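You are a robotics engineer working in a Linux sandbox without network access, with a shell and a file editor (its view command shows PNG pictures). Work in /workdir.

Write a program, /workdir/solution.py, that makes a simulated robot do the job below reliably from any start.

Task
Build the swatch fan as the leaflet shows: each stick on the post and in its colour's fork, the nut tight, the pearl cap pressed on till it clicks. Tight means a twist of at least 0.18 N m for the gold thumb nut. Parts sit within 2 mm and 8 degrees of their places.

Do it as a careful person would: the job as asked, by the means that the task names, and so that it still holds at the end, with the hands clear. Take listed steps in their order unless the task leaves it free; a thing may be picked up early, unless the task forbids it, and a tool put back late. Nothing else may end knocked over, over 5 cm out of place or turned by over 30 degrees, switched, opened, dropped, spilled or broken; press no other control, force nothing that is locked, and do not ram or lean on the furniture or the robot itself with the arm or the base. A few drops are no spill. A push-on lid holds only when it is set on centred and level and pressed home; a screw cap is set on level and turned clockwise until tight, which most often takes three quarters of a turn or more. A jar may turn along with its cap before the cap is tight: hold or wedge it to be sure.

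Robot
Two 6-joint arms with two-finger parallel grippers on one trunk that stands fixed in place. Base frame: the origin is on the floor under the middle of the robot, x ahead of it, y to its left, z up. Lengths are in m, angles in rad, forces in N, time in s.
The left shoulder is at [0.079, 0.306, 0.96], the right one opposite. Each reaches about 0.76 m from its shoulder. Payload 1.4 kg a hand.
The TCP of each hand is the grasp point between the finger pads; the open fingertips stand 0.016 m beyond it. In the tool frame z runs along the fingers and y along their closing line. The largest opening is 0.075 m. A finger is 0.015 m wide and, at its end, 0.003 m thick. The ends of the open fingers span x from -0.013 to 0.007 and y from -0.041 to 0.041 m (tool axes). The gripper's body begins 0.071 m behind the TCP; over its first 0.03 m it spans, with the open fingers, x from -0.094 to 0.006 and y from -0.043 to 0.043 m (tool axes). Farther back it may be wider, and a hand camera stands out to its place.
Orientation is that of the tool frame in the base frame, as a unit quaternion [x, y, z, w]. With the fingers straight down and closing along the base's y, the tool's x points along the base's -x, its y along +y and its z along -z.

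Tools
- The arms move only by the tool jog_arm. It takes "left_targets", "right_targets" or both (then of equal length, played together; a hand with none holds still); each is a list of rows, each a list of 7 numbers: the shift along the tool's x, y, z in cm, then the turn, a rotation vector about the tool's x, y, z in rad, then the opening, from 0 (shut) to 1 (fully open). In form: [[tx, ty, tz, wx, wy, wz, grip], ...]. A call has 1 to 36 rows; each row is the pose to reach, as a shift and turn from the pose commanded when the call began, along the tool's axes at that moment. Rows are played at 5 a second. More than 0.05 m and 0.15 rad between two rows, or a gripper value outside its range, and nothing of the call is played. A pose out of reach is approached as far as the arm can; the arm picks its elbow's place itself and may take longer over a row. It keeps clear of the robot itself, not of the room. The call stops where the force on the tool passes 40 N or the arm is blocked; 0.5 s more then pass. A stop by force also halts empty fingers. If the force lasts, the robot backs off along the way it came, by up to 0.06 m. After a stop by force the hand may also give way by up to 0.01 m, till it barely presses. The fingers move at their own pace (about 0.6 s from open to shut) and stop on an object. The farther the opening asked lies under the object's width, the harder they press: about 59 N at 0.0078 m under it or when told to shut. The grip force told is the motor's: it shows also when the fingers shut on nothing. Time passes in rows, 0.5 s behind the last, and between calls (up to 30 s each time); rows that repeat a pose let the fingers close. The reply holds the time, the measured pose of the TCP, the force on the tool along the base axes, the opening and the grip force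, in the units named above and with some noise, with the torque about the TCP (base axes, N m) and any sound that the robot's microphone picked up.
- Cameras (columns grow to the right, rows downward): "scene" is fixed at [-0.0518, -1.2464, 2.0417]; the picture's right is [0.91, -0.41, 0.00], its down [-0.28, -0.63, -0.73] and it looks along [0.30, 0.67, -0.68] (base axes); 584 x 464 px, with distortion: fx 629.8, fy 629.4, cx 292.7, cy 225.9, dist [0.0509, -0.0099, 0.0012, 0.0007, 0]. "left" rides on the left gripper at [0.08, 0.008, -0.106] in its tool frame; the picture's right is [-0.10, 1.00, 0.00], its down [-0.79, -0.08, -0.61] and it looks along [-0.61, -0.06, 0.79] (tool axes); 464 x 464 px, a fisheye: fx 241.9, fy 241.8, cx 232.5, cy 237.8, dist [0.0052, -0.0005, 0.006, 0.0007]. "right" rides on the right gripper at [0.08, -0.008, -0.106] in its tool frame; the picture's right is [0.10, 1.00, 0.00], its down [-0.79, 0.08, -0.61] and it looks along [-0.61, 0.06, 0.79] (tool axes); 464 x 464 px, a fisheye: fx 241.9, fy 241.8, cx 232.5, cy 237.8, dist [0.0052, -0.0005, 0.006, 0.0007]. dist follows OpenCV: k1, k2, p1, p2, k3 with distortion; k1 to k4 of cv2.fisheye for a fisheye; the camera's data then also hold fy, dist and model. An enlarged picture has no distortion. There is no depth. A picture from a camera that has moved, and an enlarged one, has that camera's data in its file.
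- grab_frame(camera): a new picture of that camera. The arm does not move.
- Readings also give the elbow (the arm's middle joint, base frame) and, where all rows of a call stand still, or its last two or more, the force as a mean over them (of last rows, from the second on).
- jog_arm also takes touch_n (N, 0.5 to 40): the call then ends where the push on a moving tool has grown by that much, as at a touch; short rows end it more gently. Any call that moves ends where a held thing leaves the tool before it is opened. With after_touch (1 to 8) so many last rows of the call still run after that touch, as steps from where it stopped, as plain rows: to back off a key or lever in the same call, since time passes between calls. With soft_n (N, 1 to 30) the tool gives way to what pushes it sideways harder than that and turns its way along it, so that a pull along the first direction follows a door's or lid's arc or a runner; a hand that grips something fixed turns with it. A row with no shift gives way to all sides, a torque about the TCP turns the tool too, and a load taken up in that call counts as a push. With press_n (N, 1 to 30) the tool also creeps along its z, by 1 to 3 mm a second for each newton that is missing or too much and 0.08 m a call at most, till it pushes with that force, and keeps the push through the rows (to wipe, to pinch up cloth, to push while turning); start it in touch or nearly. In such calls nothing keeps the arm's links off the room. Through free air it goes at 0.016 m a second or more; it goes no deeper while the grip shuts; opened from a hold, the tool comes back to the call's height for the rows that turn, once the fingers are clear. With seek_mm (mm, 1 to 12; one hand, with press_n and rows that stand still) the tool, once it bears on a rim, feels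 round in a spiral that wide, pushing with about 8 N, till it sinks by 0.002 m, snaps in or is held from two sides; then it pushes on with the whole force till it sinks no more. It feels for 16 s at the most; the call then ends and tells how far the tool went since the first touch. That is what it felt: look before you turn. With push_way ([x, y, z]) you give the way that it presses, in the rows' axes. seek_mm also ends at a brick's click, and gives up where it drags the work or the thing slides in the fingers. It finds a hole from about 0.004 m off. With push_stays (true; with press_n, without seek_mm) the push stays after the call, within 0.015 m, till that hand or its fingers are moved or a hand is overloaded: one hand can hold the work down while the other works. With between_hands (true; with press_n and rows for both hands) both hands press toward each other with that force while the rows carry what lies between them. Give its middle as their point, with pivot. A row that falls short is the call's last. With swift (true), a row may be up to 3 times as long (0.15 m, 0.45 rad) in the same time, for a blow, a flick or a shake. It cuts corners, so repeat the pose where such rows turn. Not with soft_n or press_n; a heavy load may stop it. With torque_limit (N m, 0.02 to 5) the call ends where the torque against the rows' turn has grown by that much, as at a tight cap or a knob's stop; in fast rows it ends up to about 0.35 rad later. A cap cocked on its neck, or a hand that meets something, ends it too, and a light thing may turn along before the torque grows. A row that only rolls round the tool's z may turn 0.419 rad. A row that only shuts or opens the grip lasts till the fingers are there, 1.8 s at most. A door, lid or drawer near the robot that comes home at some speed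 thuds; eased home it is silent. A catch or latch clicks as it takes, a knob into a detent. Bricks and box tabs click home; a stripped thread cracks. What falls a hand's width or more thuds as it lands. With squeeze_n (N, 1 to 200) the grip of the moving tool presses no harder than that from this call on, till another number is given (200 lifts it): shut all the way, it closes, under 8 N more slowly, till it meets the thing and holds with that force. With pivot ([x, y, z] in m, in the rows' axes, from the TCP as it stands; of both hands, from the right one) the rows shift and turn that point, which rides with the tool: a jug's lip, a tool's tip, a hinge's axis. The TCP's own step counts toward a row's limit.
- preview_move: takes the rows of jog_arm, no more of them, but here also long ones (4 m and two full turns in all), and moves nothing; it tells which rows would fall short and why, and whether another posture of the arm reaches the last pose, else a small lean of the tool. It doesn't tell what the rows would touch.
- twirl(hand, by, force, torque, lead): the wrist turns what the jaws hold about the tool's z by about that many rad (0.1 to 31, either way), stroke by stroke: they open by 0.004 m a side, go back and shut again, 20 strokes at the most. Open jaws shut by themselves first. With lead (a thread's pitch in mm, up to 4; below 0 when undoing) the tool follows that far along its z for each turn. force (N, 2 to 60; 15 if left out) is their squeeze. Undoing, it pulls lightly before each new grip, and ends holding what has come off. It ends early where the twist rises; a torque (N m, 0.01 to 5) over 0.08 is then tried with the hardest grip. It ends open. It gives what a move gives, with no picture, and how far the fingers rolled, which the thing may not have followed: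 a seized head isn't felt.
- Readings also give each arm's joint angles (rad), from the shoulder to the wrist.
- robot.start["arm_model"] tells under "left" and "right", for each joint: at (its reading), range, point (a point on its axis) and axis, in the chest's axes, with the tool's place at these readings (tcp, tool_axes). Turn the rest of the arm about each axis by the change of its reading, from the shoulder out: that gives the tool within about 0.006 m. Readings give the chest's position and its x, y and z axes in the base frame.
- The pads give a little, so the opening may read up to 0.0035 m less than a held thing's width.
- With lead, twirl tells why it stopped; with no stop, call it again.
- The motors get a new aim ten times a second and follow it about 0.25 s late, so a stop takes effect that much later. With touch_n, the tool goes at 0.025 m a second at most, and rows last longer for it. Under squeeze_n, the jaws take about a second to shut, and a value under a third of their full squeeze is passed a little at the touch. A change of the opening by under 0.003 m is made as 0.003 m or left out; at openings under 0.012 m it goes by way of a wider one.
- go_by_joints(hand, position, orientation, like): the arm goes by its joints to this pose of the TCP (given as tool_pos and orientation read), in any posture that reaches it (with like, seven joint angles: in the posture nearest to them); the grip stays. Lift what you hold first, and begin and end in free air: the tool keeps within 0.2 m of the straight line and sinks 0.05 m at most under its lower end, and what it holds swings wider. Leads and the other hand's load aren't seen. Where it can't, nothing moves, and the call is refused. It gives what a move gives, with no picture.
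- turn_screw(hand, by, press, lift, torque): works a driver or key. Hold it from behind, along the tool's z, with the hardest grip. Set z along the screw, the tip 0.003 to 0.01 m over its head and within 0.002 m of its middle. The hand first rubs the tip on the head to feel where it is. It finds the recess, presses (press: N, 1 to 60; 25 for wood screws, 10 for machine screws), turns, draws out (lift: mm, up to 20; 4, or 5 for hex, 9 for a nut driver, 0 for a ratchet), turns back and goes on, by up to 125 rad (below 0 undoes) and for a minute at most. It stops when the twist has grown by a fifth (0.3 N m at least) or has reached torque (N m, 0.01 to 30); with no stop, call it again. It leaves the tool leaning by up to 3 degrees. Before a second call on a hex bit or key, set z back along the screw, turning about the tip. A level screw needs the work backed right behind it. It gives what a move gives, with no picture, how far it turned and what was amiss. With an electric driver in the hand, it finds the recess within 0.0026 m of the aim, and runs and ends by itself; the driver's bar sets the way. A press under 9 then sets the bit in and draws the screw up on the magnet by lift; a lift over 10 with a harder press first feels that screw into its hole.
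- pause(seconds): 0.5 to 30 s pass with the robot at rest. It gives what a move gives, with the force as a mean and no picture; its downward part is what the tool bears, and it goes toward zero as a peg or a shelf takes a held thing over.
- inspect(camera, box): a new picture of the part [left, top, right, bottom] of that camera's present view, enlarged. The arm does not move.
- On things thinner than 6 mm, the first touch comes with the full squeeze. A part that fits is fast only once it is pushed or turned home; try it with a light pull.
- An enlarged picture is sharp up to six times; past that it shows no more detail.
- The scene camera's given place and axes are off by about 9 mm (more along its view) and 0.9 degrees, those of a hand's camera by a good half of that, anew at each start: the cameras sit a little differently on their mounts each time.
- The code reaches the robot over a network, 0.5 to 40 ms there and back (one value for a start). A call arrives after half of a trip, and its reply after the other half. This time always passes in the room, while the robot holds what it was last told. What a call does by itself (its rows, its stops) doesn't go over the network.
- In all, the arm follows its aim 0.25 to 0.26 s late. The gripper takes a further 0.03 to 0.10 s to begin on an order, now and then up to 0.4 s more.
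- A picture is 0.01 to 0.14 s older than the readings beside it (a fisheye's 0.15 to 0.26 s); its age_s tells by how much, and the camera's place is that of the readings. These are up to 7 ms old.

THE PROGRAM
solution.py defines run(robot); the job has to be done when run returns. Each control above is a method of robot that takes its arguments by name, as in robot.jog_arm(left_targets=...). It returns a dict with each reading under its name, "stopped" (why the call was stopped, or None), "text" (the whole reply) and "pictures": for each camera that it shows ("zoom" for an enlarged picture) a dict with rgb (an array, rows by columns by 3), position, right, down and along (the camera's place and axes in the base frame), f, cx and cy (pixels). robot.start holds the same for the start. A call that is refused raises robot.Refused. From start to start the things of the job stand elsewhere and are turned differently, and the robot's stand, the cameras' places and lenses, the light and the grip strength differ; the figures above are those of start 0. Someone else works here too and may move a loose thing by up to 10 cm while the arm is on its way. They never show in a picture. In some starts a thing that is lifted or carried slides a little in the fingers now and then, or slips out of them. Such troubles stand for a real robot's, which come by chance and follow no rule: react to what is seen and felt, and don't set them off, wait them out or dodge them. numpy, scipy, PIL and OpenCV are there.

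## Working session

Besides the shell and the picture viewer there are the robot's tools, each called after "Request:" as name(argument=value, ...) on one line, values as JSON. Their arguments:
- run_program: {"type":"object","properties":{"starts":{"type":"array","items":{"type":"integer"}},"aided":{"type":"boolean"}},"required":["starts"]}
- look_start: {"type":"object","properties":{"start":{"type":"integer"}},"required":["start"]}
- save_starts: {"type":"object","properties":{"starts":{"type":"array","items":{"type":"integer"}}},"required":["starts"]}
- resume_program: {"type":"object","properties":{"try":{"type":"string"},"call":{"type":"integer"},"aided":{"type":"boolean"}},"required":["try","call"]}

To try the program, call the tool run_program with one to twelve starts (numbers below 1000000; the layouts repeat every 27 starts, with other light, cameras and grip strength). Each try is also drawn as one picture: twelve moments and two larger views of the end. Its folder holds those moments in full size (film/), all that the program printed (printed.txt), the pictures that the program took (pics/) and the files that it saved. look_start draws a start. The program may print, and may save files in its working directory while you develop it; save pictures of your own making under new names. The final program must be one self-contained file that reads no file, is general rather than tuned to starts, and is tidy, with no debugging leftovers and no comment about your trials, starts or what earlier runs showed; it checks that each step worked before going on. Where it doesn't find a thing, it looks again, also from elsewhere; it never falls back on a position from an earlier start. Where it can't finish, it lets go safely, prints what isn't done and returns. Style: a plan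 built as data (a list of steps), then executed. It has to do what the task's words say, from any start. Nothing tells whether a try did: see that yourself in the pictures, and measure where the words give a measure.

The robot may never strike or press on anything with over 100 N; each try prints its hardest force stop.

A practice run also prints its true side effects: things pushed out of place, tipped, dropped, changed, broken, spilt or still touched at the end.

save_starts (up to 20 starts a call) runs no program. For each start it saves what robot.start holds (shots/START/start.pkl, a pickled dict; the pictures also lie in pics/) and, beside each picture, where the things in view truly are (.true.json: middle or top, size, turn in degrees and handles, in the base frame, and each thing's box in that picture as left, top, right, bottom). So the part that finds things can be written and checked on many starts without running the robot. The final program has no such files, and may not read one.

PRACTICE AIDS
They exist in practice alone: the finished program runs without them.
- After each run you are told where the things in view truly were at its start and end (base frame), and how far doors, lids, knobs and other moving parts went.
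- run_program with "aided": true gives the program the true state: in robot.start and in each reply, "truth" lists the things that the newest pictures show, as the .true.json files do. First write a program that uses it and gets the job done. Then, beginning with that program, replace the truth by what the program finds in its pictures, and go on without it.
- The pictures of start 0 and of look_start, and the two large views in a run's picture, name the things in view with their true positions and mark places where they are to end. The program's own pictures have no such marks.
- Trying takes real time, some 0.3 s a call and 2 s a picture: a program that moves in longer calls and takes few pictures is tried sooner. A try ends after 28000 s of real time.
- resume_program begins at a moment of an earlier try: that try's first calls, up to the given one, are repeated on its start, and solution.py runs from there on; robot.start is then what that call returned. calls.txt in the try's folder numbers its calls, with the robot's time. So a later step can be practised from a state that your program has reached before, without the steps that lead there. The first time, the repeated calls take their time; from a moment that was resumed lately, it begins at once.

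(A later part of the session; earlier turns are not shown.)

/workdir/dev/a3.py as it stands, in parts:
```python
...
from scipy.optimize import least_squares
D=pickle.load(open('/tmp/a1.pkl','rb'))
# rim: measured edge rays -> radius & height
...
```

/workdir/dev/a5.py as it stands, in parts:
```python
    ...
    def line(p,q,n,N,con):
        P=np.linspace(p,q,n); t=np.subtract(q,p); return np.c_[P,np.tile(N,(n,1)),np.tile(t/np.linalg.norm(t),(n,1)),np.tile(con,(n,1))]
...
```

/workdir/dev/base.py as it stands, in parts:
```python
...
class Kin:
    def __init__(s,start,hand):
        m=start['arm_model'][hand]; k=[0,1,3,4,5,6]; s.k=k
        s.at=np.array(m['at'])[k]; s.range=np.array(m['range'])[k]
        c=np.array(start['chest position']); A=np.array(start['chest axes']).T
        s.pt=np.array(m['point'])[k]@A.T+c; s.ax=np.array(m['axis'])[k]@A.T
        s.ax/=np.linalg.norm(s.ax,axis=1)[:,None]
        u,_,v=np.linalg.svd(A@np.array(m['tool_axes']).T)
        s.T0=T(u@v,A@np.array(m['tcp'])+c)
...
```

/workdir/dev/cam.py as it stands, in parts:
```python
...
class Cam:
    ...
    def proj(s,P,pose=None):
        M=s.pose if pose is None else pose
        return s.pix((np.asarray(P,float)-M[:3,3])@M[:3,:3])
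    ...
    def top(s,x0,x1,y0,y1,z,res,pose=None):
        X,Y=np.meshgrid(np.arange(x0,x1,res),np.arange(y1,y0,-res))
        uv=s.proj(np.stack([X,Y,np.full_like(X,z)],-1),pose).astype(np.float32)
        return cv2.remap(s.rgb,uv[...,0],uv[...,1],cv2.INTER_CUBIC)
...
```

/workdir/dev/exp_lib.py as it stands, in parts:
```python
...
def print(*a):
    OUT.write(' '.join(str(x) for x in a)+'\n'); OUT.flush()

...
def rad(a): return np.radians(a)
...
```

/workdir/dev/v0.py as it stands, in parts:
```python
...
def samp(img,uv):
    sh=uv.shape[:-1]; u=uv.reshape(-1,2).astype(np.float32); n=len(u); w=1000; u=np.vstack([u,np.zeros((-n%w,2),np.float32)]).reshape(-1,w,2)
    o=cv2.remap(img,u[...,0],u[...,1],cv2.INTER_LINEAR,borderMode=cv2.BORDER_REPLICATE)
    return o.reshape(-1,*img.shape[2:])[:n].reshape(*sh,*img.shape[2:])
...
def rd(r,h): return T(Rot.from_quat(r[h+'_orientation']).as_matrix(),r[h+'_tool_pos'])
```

View /workdir/m.png

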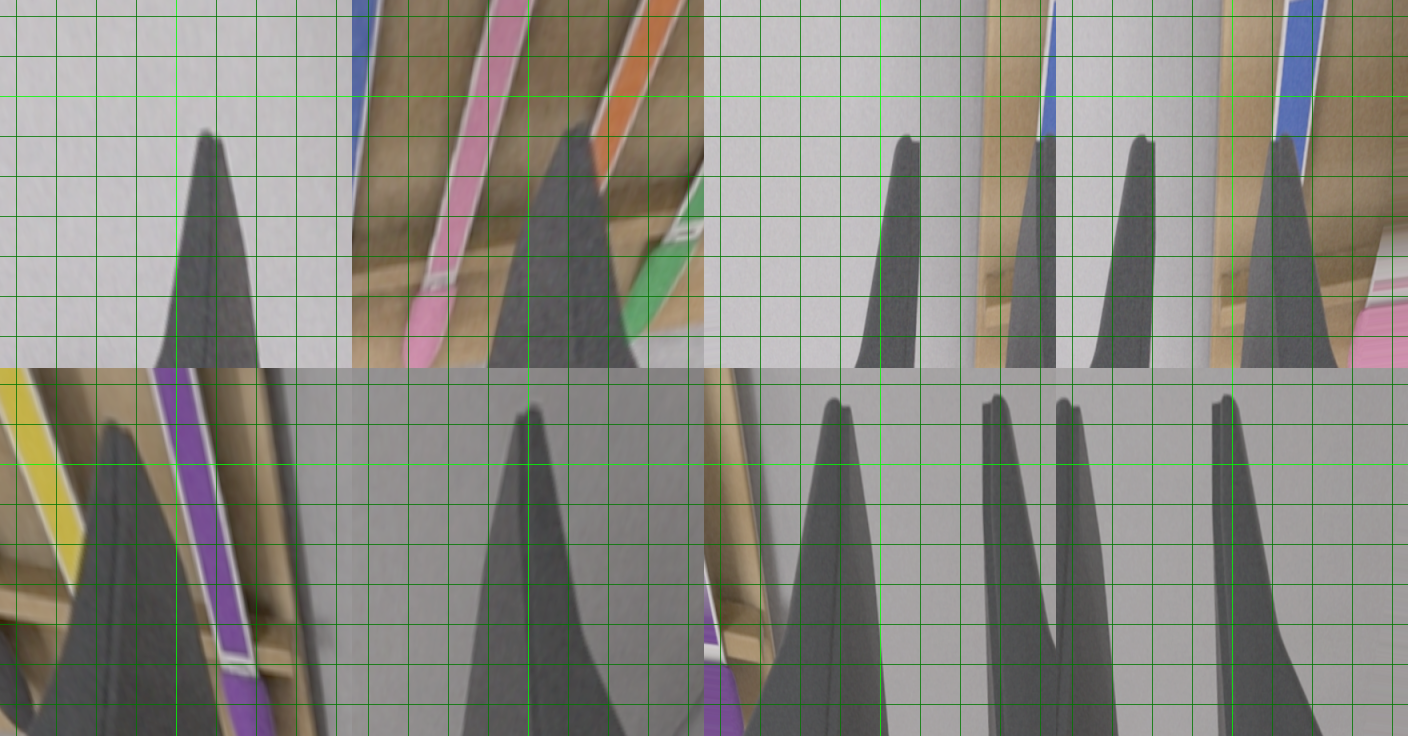

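```bash
mkdir -p /workdir/src && cd /workdir/src && cat > 10_geometry.py <<'E'
"""Builds the swatch fan: ten sticks in their forks, hub cover, thumb nut, pearl cap.

The hands' cameras do all the measuring.  Every sighting of the fingertips, the
stand or a stick also calibrates the arms, so moves are planned in true
coordinates and then corrected by sight.  Lengths are in m, angles in rad.
"""
from collections import namedtuple

import cv2
import numpy as np
from scipy import ndimage
from scipy.optimize import least_squares
from scipy.spatial.transform import Rotation

MM = 1e-3
DEG = np.pi / 180
TABLE = 0.74
TABLE_FRONT = 0.28


class Trouble(Exception):
    """A step did not work out; it may be tried again."""


# ---------------------------------------------------------------- geometry

def norm(v):
    return np.linalg.norm(v, axis=-1)


def unit(v):
    return v / np.maximum(norm(v), 1e-12)[..., None]


def wrap(angle):
    return (angle + np.pi) % (2 * np.pi) - np.pi


def heading(angle):
    return np.stack([np.cos(angle), np.sin(angle), np.zeros_like(angle)], -1)


def grid(*axes):
    """All combinations of the values given for each axis, one to a row."""
    return np.stack(np.meshgrid(*axes, indexing="ij"), -1).reshape(-1, len(axes))


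def span(half, step):
    count = int(round(half / step))
    return np.arange(-count, count + 1) * step


def rot(vector):
    vector = np.array(vector, float)
    return Rotation.from_rotvec(vector.reshape(-1, 3)).as_matrix().reshape(vector.shape + (3,))


def rotvec(matrix):
    return Rotation.from_matrix(matrix.reshape(-1, 3, 3)).as_rotvec().reshape(matrix.shape[:-1])


def frame(rotation, place=(0, 0, 0)):
    place = np.asarray(place, float)
    pose = np.zeros(np.broadcast_shapes(rotation.shape[:-2], place.shape[:-1]) + (4, 4))
    pose[..., :3, :3], pose[..., :3, 3], pose[..., 3, 3] = rotation, place, 1
    return pose


def shift(x=0.0, y=0.0, z=0.0):
    return frame(np.eye(3), (x, y, z))


def turn(axis, angle, place=(0, 0, 0)):
    return frame(rot(np.multiply.outer(angle, np.eye(3)["xyz".index(axis)])), place)


def twist(vector):
    """The pose of six numbers: a shift and a rotation vector."""
    return frame(rot(vector[..., 3:]), vector[..., :3])


def untwist(pose):
    return np.concatenate([pose[..., :3, 3], rotvec(pose[..., :3, :3])], -1)


def gap(start, goal):
    """Shift and rotation vector from one pose to another, along the base's axes."""
    turned = goal[..., :3, :3] @ np.swapaxes(start[..., :3, :3], -1, -2)
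    return np.concatenate([goal[..., :3, 3] - start[..., :3, 3], rotvec(turned)], -1)


def carry(pose, points):
    return np.asarray(points, float) @ np.swapaxes(pose[..., :3, :3], -1, -2) + (
        pose[:3, 3] if pose.ndim == 2 else pose[..., None, :3, 3])


def yaw_of(pose):
    return np.arctan2(pose[1, 0], pose[0, 0])


def tilt_of(pose):
    return np.arccos(np.clip(pose[2, 2], -1, 1))


def raised(pose, height):
    return shift(z=height) @ pose


def downward(place, yaw, pitch=0.0):
    """Tool pose with the fingers down, the camera looking along yaw, the tips swung ahead by pitch."""
    return turn("z", yaw, place) @ turn("y", np.pi - pitch)


inv = np.linalg.inv


class Chain:
    """An arm's joints as the readings tell them."""

    MOVING = [0, 1, 3, 4, 5, 6]

    def __init__(self, start, side):
        model = start["arm_model"][side]
        chest = frame(np.array(start["chest axes"]).T, start["chest position"])
        self.home = np.array(model["at"])[self.MOVING]
        self.low, self.high = np.array(model["range"])[self.MOVING].T
        self.points = carry(chest, model["point"])[self.MOVING]
        self.axes = unit(np.array(model["axis"])[self.MOVING] @ chest[:3, :3].T)
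        self.tool = twist(untwist(chest @ frame(np.array(model["tool_axes"]).T, model["tcp"])))

    def forward(self, joints):
        """Tool pose and Jacobian, for one set of joint angles or many."""
        turns = rot((joints - self.home)[..., None] * self.axes)
        links = frame(turns, self.points - np.einsum("...ij,...j->...i", turns, self.points))
        for j in range(1, 6):
            links[..., j, :, :] = links[..., j - 1, :, :] @ links[..., j, :, :]
        pose = links[..., 5, :, :] @ self.tool
        axes = np.einsum("...ij,...j->...i", links[..., :3, :3], self.axes)
        points = np.einsum("...ij,...j->...i", links[..., :3, :3], self.points) + links[..., :3, 3]
        columns = np.concatenate([np.cross(axes, pose[..., None, :3, 3] - points), axes], -1)
        return pose, np.swapaxes(columns, -1, -2)

    def bearing(self, place):
        """Direction of a place as seen from the first joint."""
        return np.arctan2(place[..., 1] - self.points[0, 1], place[..., 0] - self.points[0, 0])

    def inverse(self, goal):
        """Joint angles for the goal, and whether they get there."""
        joints = np.broadcast_to(self.home, goal.shape[:-2] + (6,)).copy()
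        for _ in range(25):
            pose, jacobian = self.forward(joints)
            error = gap(pose, goal)
            if np.abs(error).max() < 1e-6:
                break
            across = np.swapaxes(jacobian, -1, -2)
            step = (across @ np.linalg.solve(jacobian @ across + 1e-5 * np.eye(6), error[..., None]))[..., 0]
            joints += step * (0.5 / np.maximum(np.abs(step).max(-1, keepdims=True), 0.5))
            joints[..., 2] = np.maximum(joints[..., 2], 0.3)
        return joints, np.abs(error).max(-1) < 1e-3

    def room(self, joints):
        """How far the joints are from their stops and the elbow from stretching, in rad."""
        to_stops = np.minimum(joints - self.low, self.high - joints).min(-1)
        return np.minimum(to_stops, (joints[..., 2] - 0.45) / 2)
E
cd ../dev && cat > a7.py <<'E'
import sys,json,glob,pickle,time
exec(open('/workdir/src/10_geometry.py').read())
np.set_printoptions(precision=3,suppress=True,linewidth=200)
names='red orange yellow green teal blue purple pink white black'.split()
def truth(s):
    d={}
    for f in glob.glob(f'/workdir/shots/{s}/pics/*.true.json'):
        t=json.load(open(f))
        for x in (t if isinstance(t,list) else t['things']): d[x['name']]=x
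    return d
def room(ch,G):
    q,ok=ch.inverse(G); return np.where(ok,ch.room(q),-1)
for s in range(27):
    tr=truth(s); st=pickle.load(open(f'/workdir/shots/{s}/start.pkl','rb')); ch={h:Chain(st,h) for h in('left','right')}
    if any(n+' swatch stick' not in tr for n in names) or 'swatch fan stand' not in tr: print(s,'missing'); continue
    S=np.array(tr['swatch fan stand']['centre'][:2]); obs=[]
    for n,b0,b1 in(('black',-.067,.083),('orange',-.117,.083)):
        t=tr[n+' swatch stick']; F=turn('z',(t['yaw']+90)*DEG,t['centre']); obs.append(carry(F,grid(np.linspace(b0,b1,30),np.linspace(-.1,.1,30),[0]))[:,:2])
    obs=np.vstack(obs); g=grid(np.arange(.385,.56,.005),np.arange(-.15,.15,.005))
    cl=norm(g[:,None]-obs).min(1); d={h:norm(g-ch[h].points[0,:2]) for h in ch}
    cost=np.maximum(d['left'],d['right'])+10*np.maximum(.122-cl,0); P=g[cost.argmin()]
    cost=d['right']+10*np.maximum(.11-cl,0); P2=g[cost.argmin()]
    pit=np.arange(10,41,5)*DEG; yaws=np.arange(-180,180,6)*DEG; ok=np.zeros((10,len(yaws)),bool); minp=[]
    for k,n in enumerate(names):
        t=tr[n+' swatch stick']; a=(t['yaw']+90)*DEG; p=np.array(t['centre'])+.008*heading(a)
        for h in ch:
            pk=np.minimum(room(ch[h],downward(p+[0,0,.008],a,pit)),room(ch[h],downward(p+[0,0,.06],a,pit)))>.08
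            if not pk.any(): continue
            if (h=='left')==(k in(0,2,4,6,9)): minp.append(int(round(pit[pk][0]/DEG)))
            th=wrap(yaws+(99-22*k)*DEG)
            for pp in pit[pk&(pit<31*DEG+(pit[pk][0]>31*DEG))]:
                ok[k]|=np.minimum(*[room(ch[h],downward(np.r_[P,z]+.065*heading(th),th,pp)) for z in(.77,.84)])>.1
    k=0; runs=[]
    while k<10:
        r=np.cumprod(ok[k:],0).sum(0)
        if r.max()==0: runs.append('X'); k+=1; continue
        runs.append((int(r.max()),int(round(np.median(yaws[r==r.max()])/DEG)),int((r==r.max()).sum()))); k+=r.max()
    print(s,'S',S,'->',P,'dL %.3f dR %.3f'%(norm(P-ch['left'].points[0,:2]),norm(P-ch['right'].points[0,:2])),'nut',P2,'%.3f'%norm(P2-ch['right'].points[0,:2]),minp,runs)
E
time python3 a7.py
```

```text
0 S [ 0.516 -0.105] -> [ 0.385 -0.015] dL 0.453 dR 0.432 nut [ 0.385 -0.15 ] 0.358 [10, 10, 10, 10, 15, 15, 10, 10, 10, 10] [(8, -24, 1), (2, 87, 30)]
1 S [ 0.538 -0.029] -> [0.385 0.   ] dL 0.442 dR 0.442 nut [ 0.385 -0.15 ] 0.358 [10, 15, 10, 15, 10, 10, 10, 10, 20, 10] [(7, -45, 8), (3, 90, 29)]
2 S [0.472 0.044] -> [0.385 0.   ] dL 0.442 dR 0.442 nut [ 0.385 -0.055] 0.407 [10, 10, 10, 10, 10, 10, 10, 10, 10, 10] [(7, -45, 8), (3, 87, 30)]
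3 S [0.523 0.097] -> [0.385 0.   ] dL 0.442 dR 0.442 nut [ 0.385 -0.085] 0.390 [10, 15, 15, 20, 10, 10, 15, 10, 25, 10] [(7, -45, 8), (3, 90, 29)]
4 S [0.477 0.146] -> [0.385 0.   ] dL 0.442 dR 0.442 nut [ 0.385 -0.045] 0.413 [10, 20, 10, 25, 10, 10, 10, 15, 30, 10] [(7, -45, 8), (3, 93, 28)]
5 S [0.557 0.024] -> [0.385 0.   ] dL 0.442 dR 0.442 nut [ 0.385 -0.085] 0.390 [10, 15, 10, 15, 10, 15, 10, 15, 15, 10] [(7, -42, 7), (3, 90, 29)]
6 S [ 0.412 -0.019] -> [0.385 0.   ] dL 0.442 dR 0.442 nut [ 0.385 -0.055] 0.407 [10, 10, 10, 10, 10, 10, 10, 10, 10, 10] [(7, -45, 8), (3, 87, 30)]
7 S [0.454 0.045] -> [0.385 0.035] dL 0.419 dR 0.467 nut [0.385 0.025] 0.460 [10, 10, 10, 10, 10, 10, 10, 10, 10, 10] [(10, -18, 1)]
8 S [0.491 0.092] -> [0.385 0.025] dL 0.426 dR 0.460 nut [0.385 0.01 ] 0.449 [10, 10, 10, 10, 10, 10, 10, 10, 10, 10] [(8, -18, 1), (2, 87, 30)]
9 S [ 0.482 -0.008] -> [0.385 0.   ] dL 0.442 dR 0.442 nut [ 0.385 -0.095] 0.384 [10, 10, 10, 10, 15, 10, 10, 10, 10, 10] [(7, -45, 8), (3, 87, 30)]
10 S [0.474 0.132] -> [0.385 0.08 ] dL 0.393 dR 0.500 nut [0.385 0.065] 0.489 [10, 10, 10, 10, 10, 10, 10, 10, 10, 10] [(10, -12, 1)]
11 S [0.463 0.03 ] -> [0.385 0.   ] dL 0.442 dR 0.443 nut [ 0.385 -0.025] 0.426 [10, 10, 10, 10, 10, 10, 10, 10, 10, 10] [(7, -45, 8), (3, 87, 30)]
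12 S [0.449 0.112] -> [0.385 0.04 ] dL 0.416 dR 0.470 nut [0.385 0.03 ] 0.463 [10, 10, 10, 10, 10, 10, 10, 10, 10, 10] [(10, -18, 1)]
13 S [0.465 0.058] -> [0.385 0.03 ] dL 0.423 dR 0.463 nut [0.385 0.015] 0.452 [10, 10, 10, 10, 10, 10, 10, 10, 10, 10] [(10, -18, 1)]
14 S [0.533 0.024] -> [0.385 0.   ] dL 0.442 dR 0.442 nut [ 0.385 -0.035] 0.419 [10, 10, 10, 10, 10, 10, 10, 10, 10, 10] [(7, -45, 8), (3, 87, 30)]
15 S [0.479 0.114] -> [0.385 0.   ] dL 0.442 dR 0.442 nut [ 0.385 -0.02 ] 0.429 [10, 10, 10, 10, 10, 10, 10, 10, 10, 10] [(7, -45, 8), (3, 87, 30)]
16 S [0.46 0.03] -> [0.385 0.   ] dL 0.442 dR 0.442 nut [ 0.385 -0.095] 0.384 [10, 10, 10, 10, 10, 10, 10, 10, 10, 10] [(7, -45, 8), (3, 87, 30)]
17 S [0.466 0.033] -> [0.385 0.   ] dL 0.442 dR 0.442 nut [ 0.385 -0.06 ] 0.404 [10, 10, 10, 15, 10, 10, 10, 10, 15, 10] [(7, -45, 8), (3, 90, 29)]
18 S [ 0.464 -0.059] -> [ 0.385 -0.02 ] dL 0.456 dR 0.429 nut [ 0.385 -0.115] 0.374 [10, 10, 10, 10, 10, 10, 10, 10, 10, 10] [(8, -24, 1), (2, 87, 30)]
19 S [0.506 0.077] -> [0.385 0.   ] dL 0.442 dR 0.442 nut [ 0.385 -0.025] 0.426 [10, 10, 10, 10, 10, 10, 10, 10, 10, 10] [(7, -45, 8), (3, 87, 30)]
20 S [ 0.487 -0.065] -> [ 0.385 -0.025] dL 0.460 dR 0.426 nut [ 0.385 -0.15 ] 0.358 [10, 20, 10, 25, 10, 10, 10, 15, 30, 10] [(8, -24, 1), (2, 90, 29)]
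21 S [ 0.42  -0.083] -> [ 0.385 -0.04 ] dL 0.470 dR 0.416 nut [ 0.385 -0.135] 0.364 [10, 10, 10, 10, 10, 10, 10, 10, 10, 10] [(10, 6, 5)]
22 S [0.514 0.111] -> [0.385 0.005] dL 0.439 dR 0.445 nut [ 0.385 -0.005] 0.439 [10, 10, 10, 10, 10, 10, 10, 10, 10, 10] [(7, -45, 8), (3, 87, 30)]
23 S [ 0.467 -0.007] -> [0.385 0.   ] dL 0.442 dR 0.442 nut [ 0.385 -0.05 ] 0.410 [10, 10, 10, 10, 10, 10, 10, 10, 10, 10] [(7, -45, 8), (3, 87, 30)]
24 S [ 0.487 -0.056] -> [ 0.385 -0.02 ] dL 0.456 dR 0.429 nut [ 0.385 -0.15 ] 0.358 [10, 10, 10, 10, 10, 15, 10, 10, 10, 10] [(8, -24, 1), (2, 87, 30)]
25 S [0.418 0.028] -> [0.385 0.   ] dL 0.442 dR 0.442 nut [ 0.385 -0.035] 0.419 [10, 10, 10, 10, 10, 10, 10, 10, 10, 10] [(7, -45, 8), (3, 87, 30)]
26 S [0.493 0.083] -> [0.385 0.015] dL 0.432 dR 0.452 nut [0.385 0.   ] 0.442 [10, 10, 10, 10, 10, 10, 10, 10, 15, 10] [(7, -45, 8), (3, 90, 29)]
real	0m39.026s
user	0m35.584s
sys	0m3.255s
```

```bash
cd /workdir/dev && cat > a8.py <<'E'
from v0 import *
D=pickle.load(open('/tmp/a1.pkl','rb')); acc=[]
for s in (6,33):
    for r in D[s]:
        cam=Cam(r['pic']); C=inv(r['M']); uv=cam.proj([[-.04,-.06,.01],[.04,-.06,.01],[0,-.06,.01]],C)
        if uv[:,1].max()<190 and uv[:,1].min()>35: acc.append(cam.top(-.05,.05,-.075,-.049,.01,.0001,C).astype(float))
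a=np.mean(acc,0); print(len(acc)); g=a.mean(2); x=np.arange(-50,50,.1)[:g.shape[1]]; y=np.arange(-49,-75,-.1)[:g.shape[0]]
pr=g[(y<-58.5)&(y>-63.5)].min(0); pr=ndi.gaussian_filter1d(pr,2); print([(round(float(x[j]),2),int(pr[j])) for j in range(8,len(x)-8) if pr[j]==pr[j-8:j+9].max() and pr[j]>140])
im=np.clip(a*1.2,0,255).astype(np.uint8)
for v in range(-45,50,5): cv2.putText(im,str(v),(int((v+50)*10)-6,20),0,.4,(0,255,0)); cv2.line(im,((v+50)*10,25),((v+50)*10,45),(0,255,0))
for v in range(-55,-71,-5): cv2.putText(im,str(v),(2,(-49-v)*10),0,.4,(0,255,0)); cv2.line(im,(30,(-49-v)*10),(90,(-49-v)*10),(0,255,0))
L=pickle.load(open('/workdir/runs/009_start6/log.pkl','rb')); e=[e for e in L if e[0]=='pic' and e[2]=='rp00'][0]
L=pickle.load(open('/workdir/runs/008_start3/log.pkl','rb')); e2=[e for e in L if e[0]=='pic' and e[2]=='sR'][0]; row=[]
for e,d in ((e,[0,-.0035,.005]),(e2,[0,0,0])):
    cam=Cam(e[3]); X=inv(rd(e[4],'right'))@cam.pose; X[:3,3]+=d
    Y,Z=np.meshgrid(np.arange(-.1,.1,.0004),np.arange(.03,-.11,-.0004)); m=samp(cam.rgb,cam.proj(np.stack([0*Y+.007,Y,Z],-1),X))[:,:500]; m=(255*(m/255.)**.6).astype(np.uint8)
    for v in range(0,500,50): cv2.line(m,(v,0),(v,400),(0,255,0) if v==250 else (0,120,0))
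    for v in range(25,400,50): cv2.line(m,(0,v),(500,v),(0,255,0) if v==75 else (0,120,0))
    row.append(m)
cv2.imwrite('/workdir/m.png',np.vstack([im[:,:1000],np.hstack(row)])[:,:,::-1])
E
python3 a8.py
```

```text
45
[(-31.9, 140), (-28.1, 154), (-22.8, 155), (-19.5, 165), (-15.0, 154), (-0.2, 158), (5.0, 158), (9.9, 155), (11.6, 154), (16.7, 171), (21.2, 145), (25.1, 172)]
```

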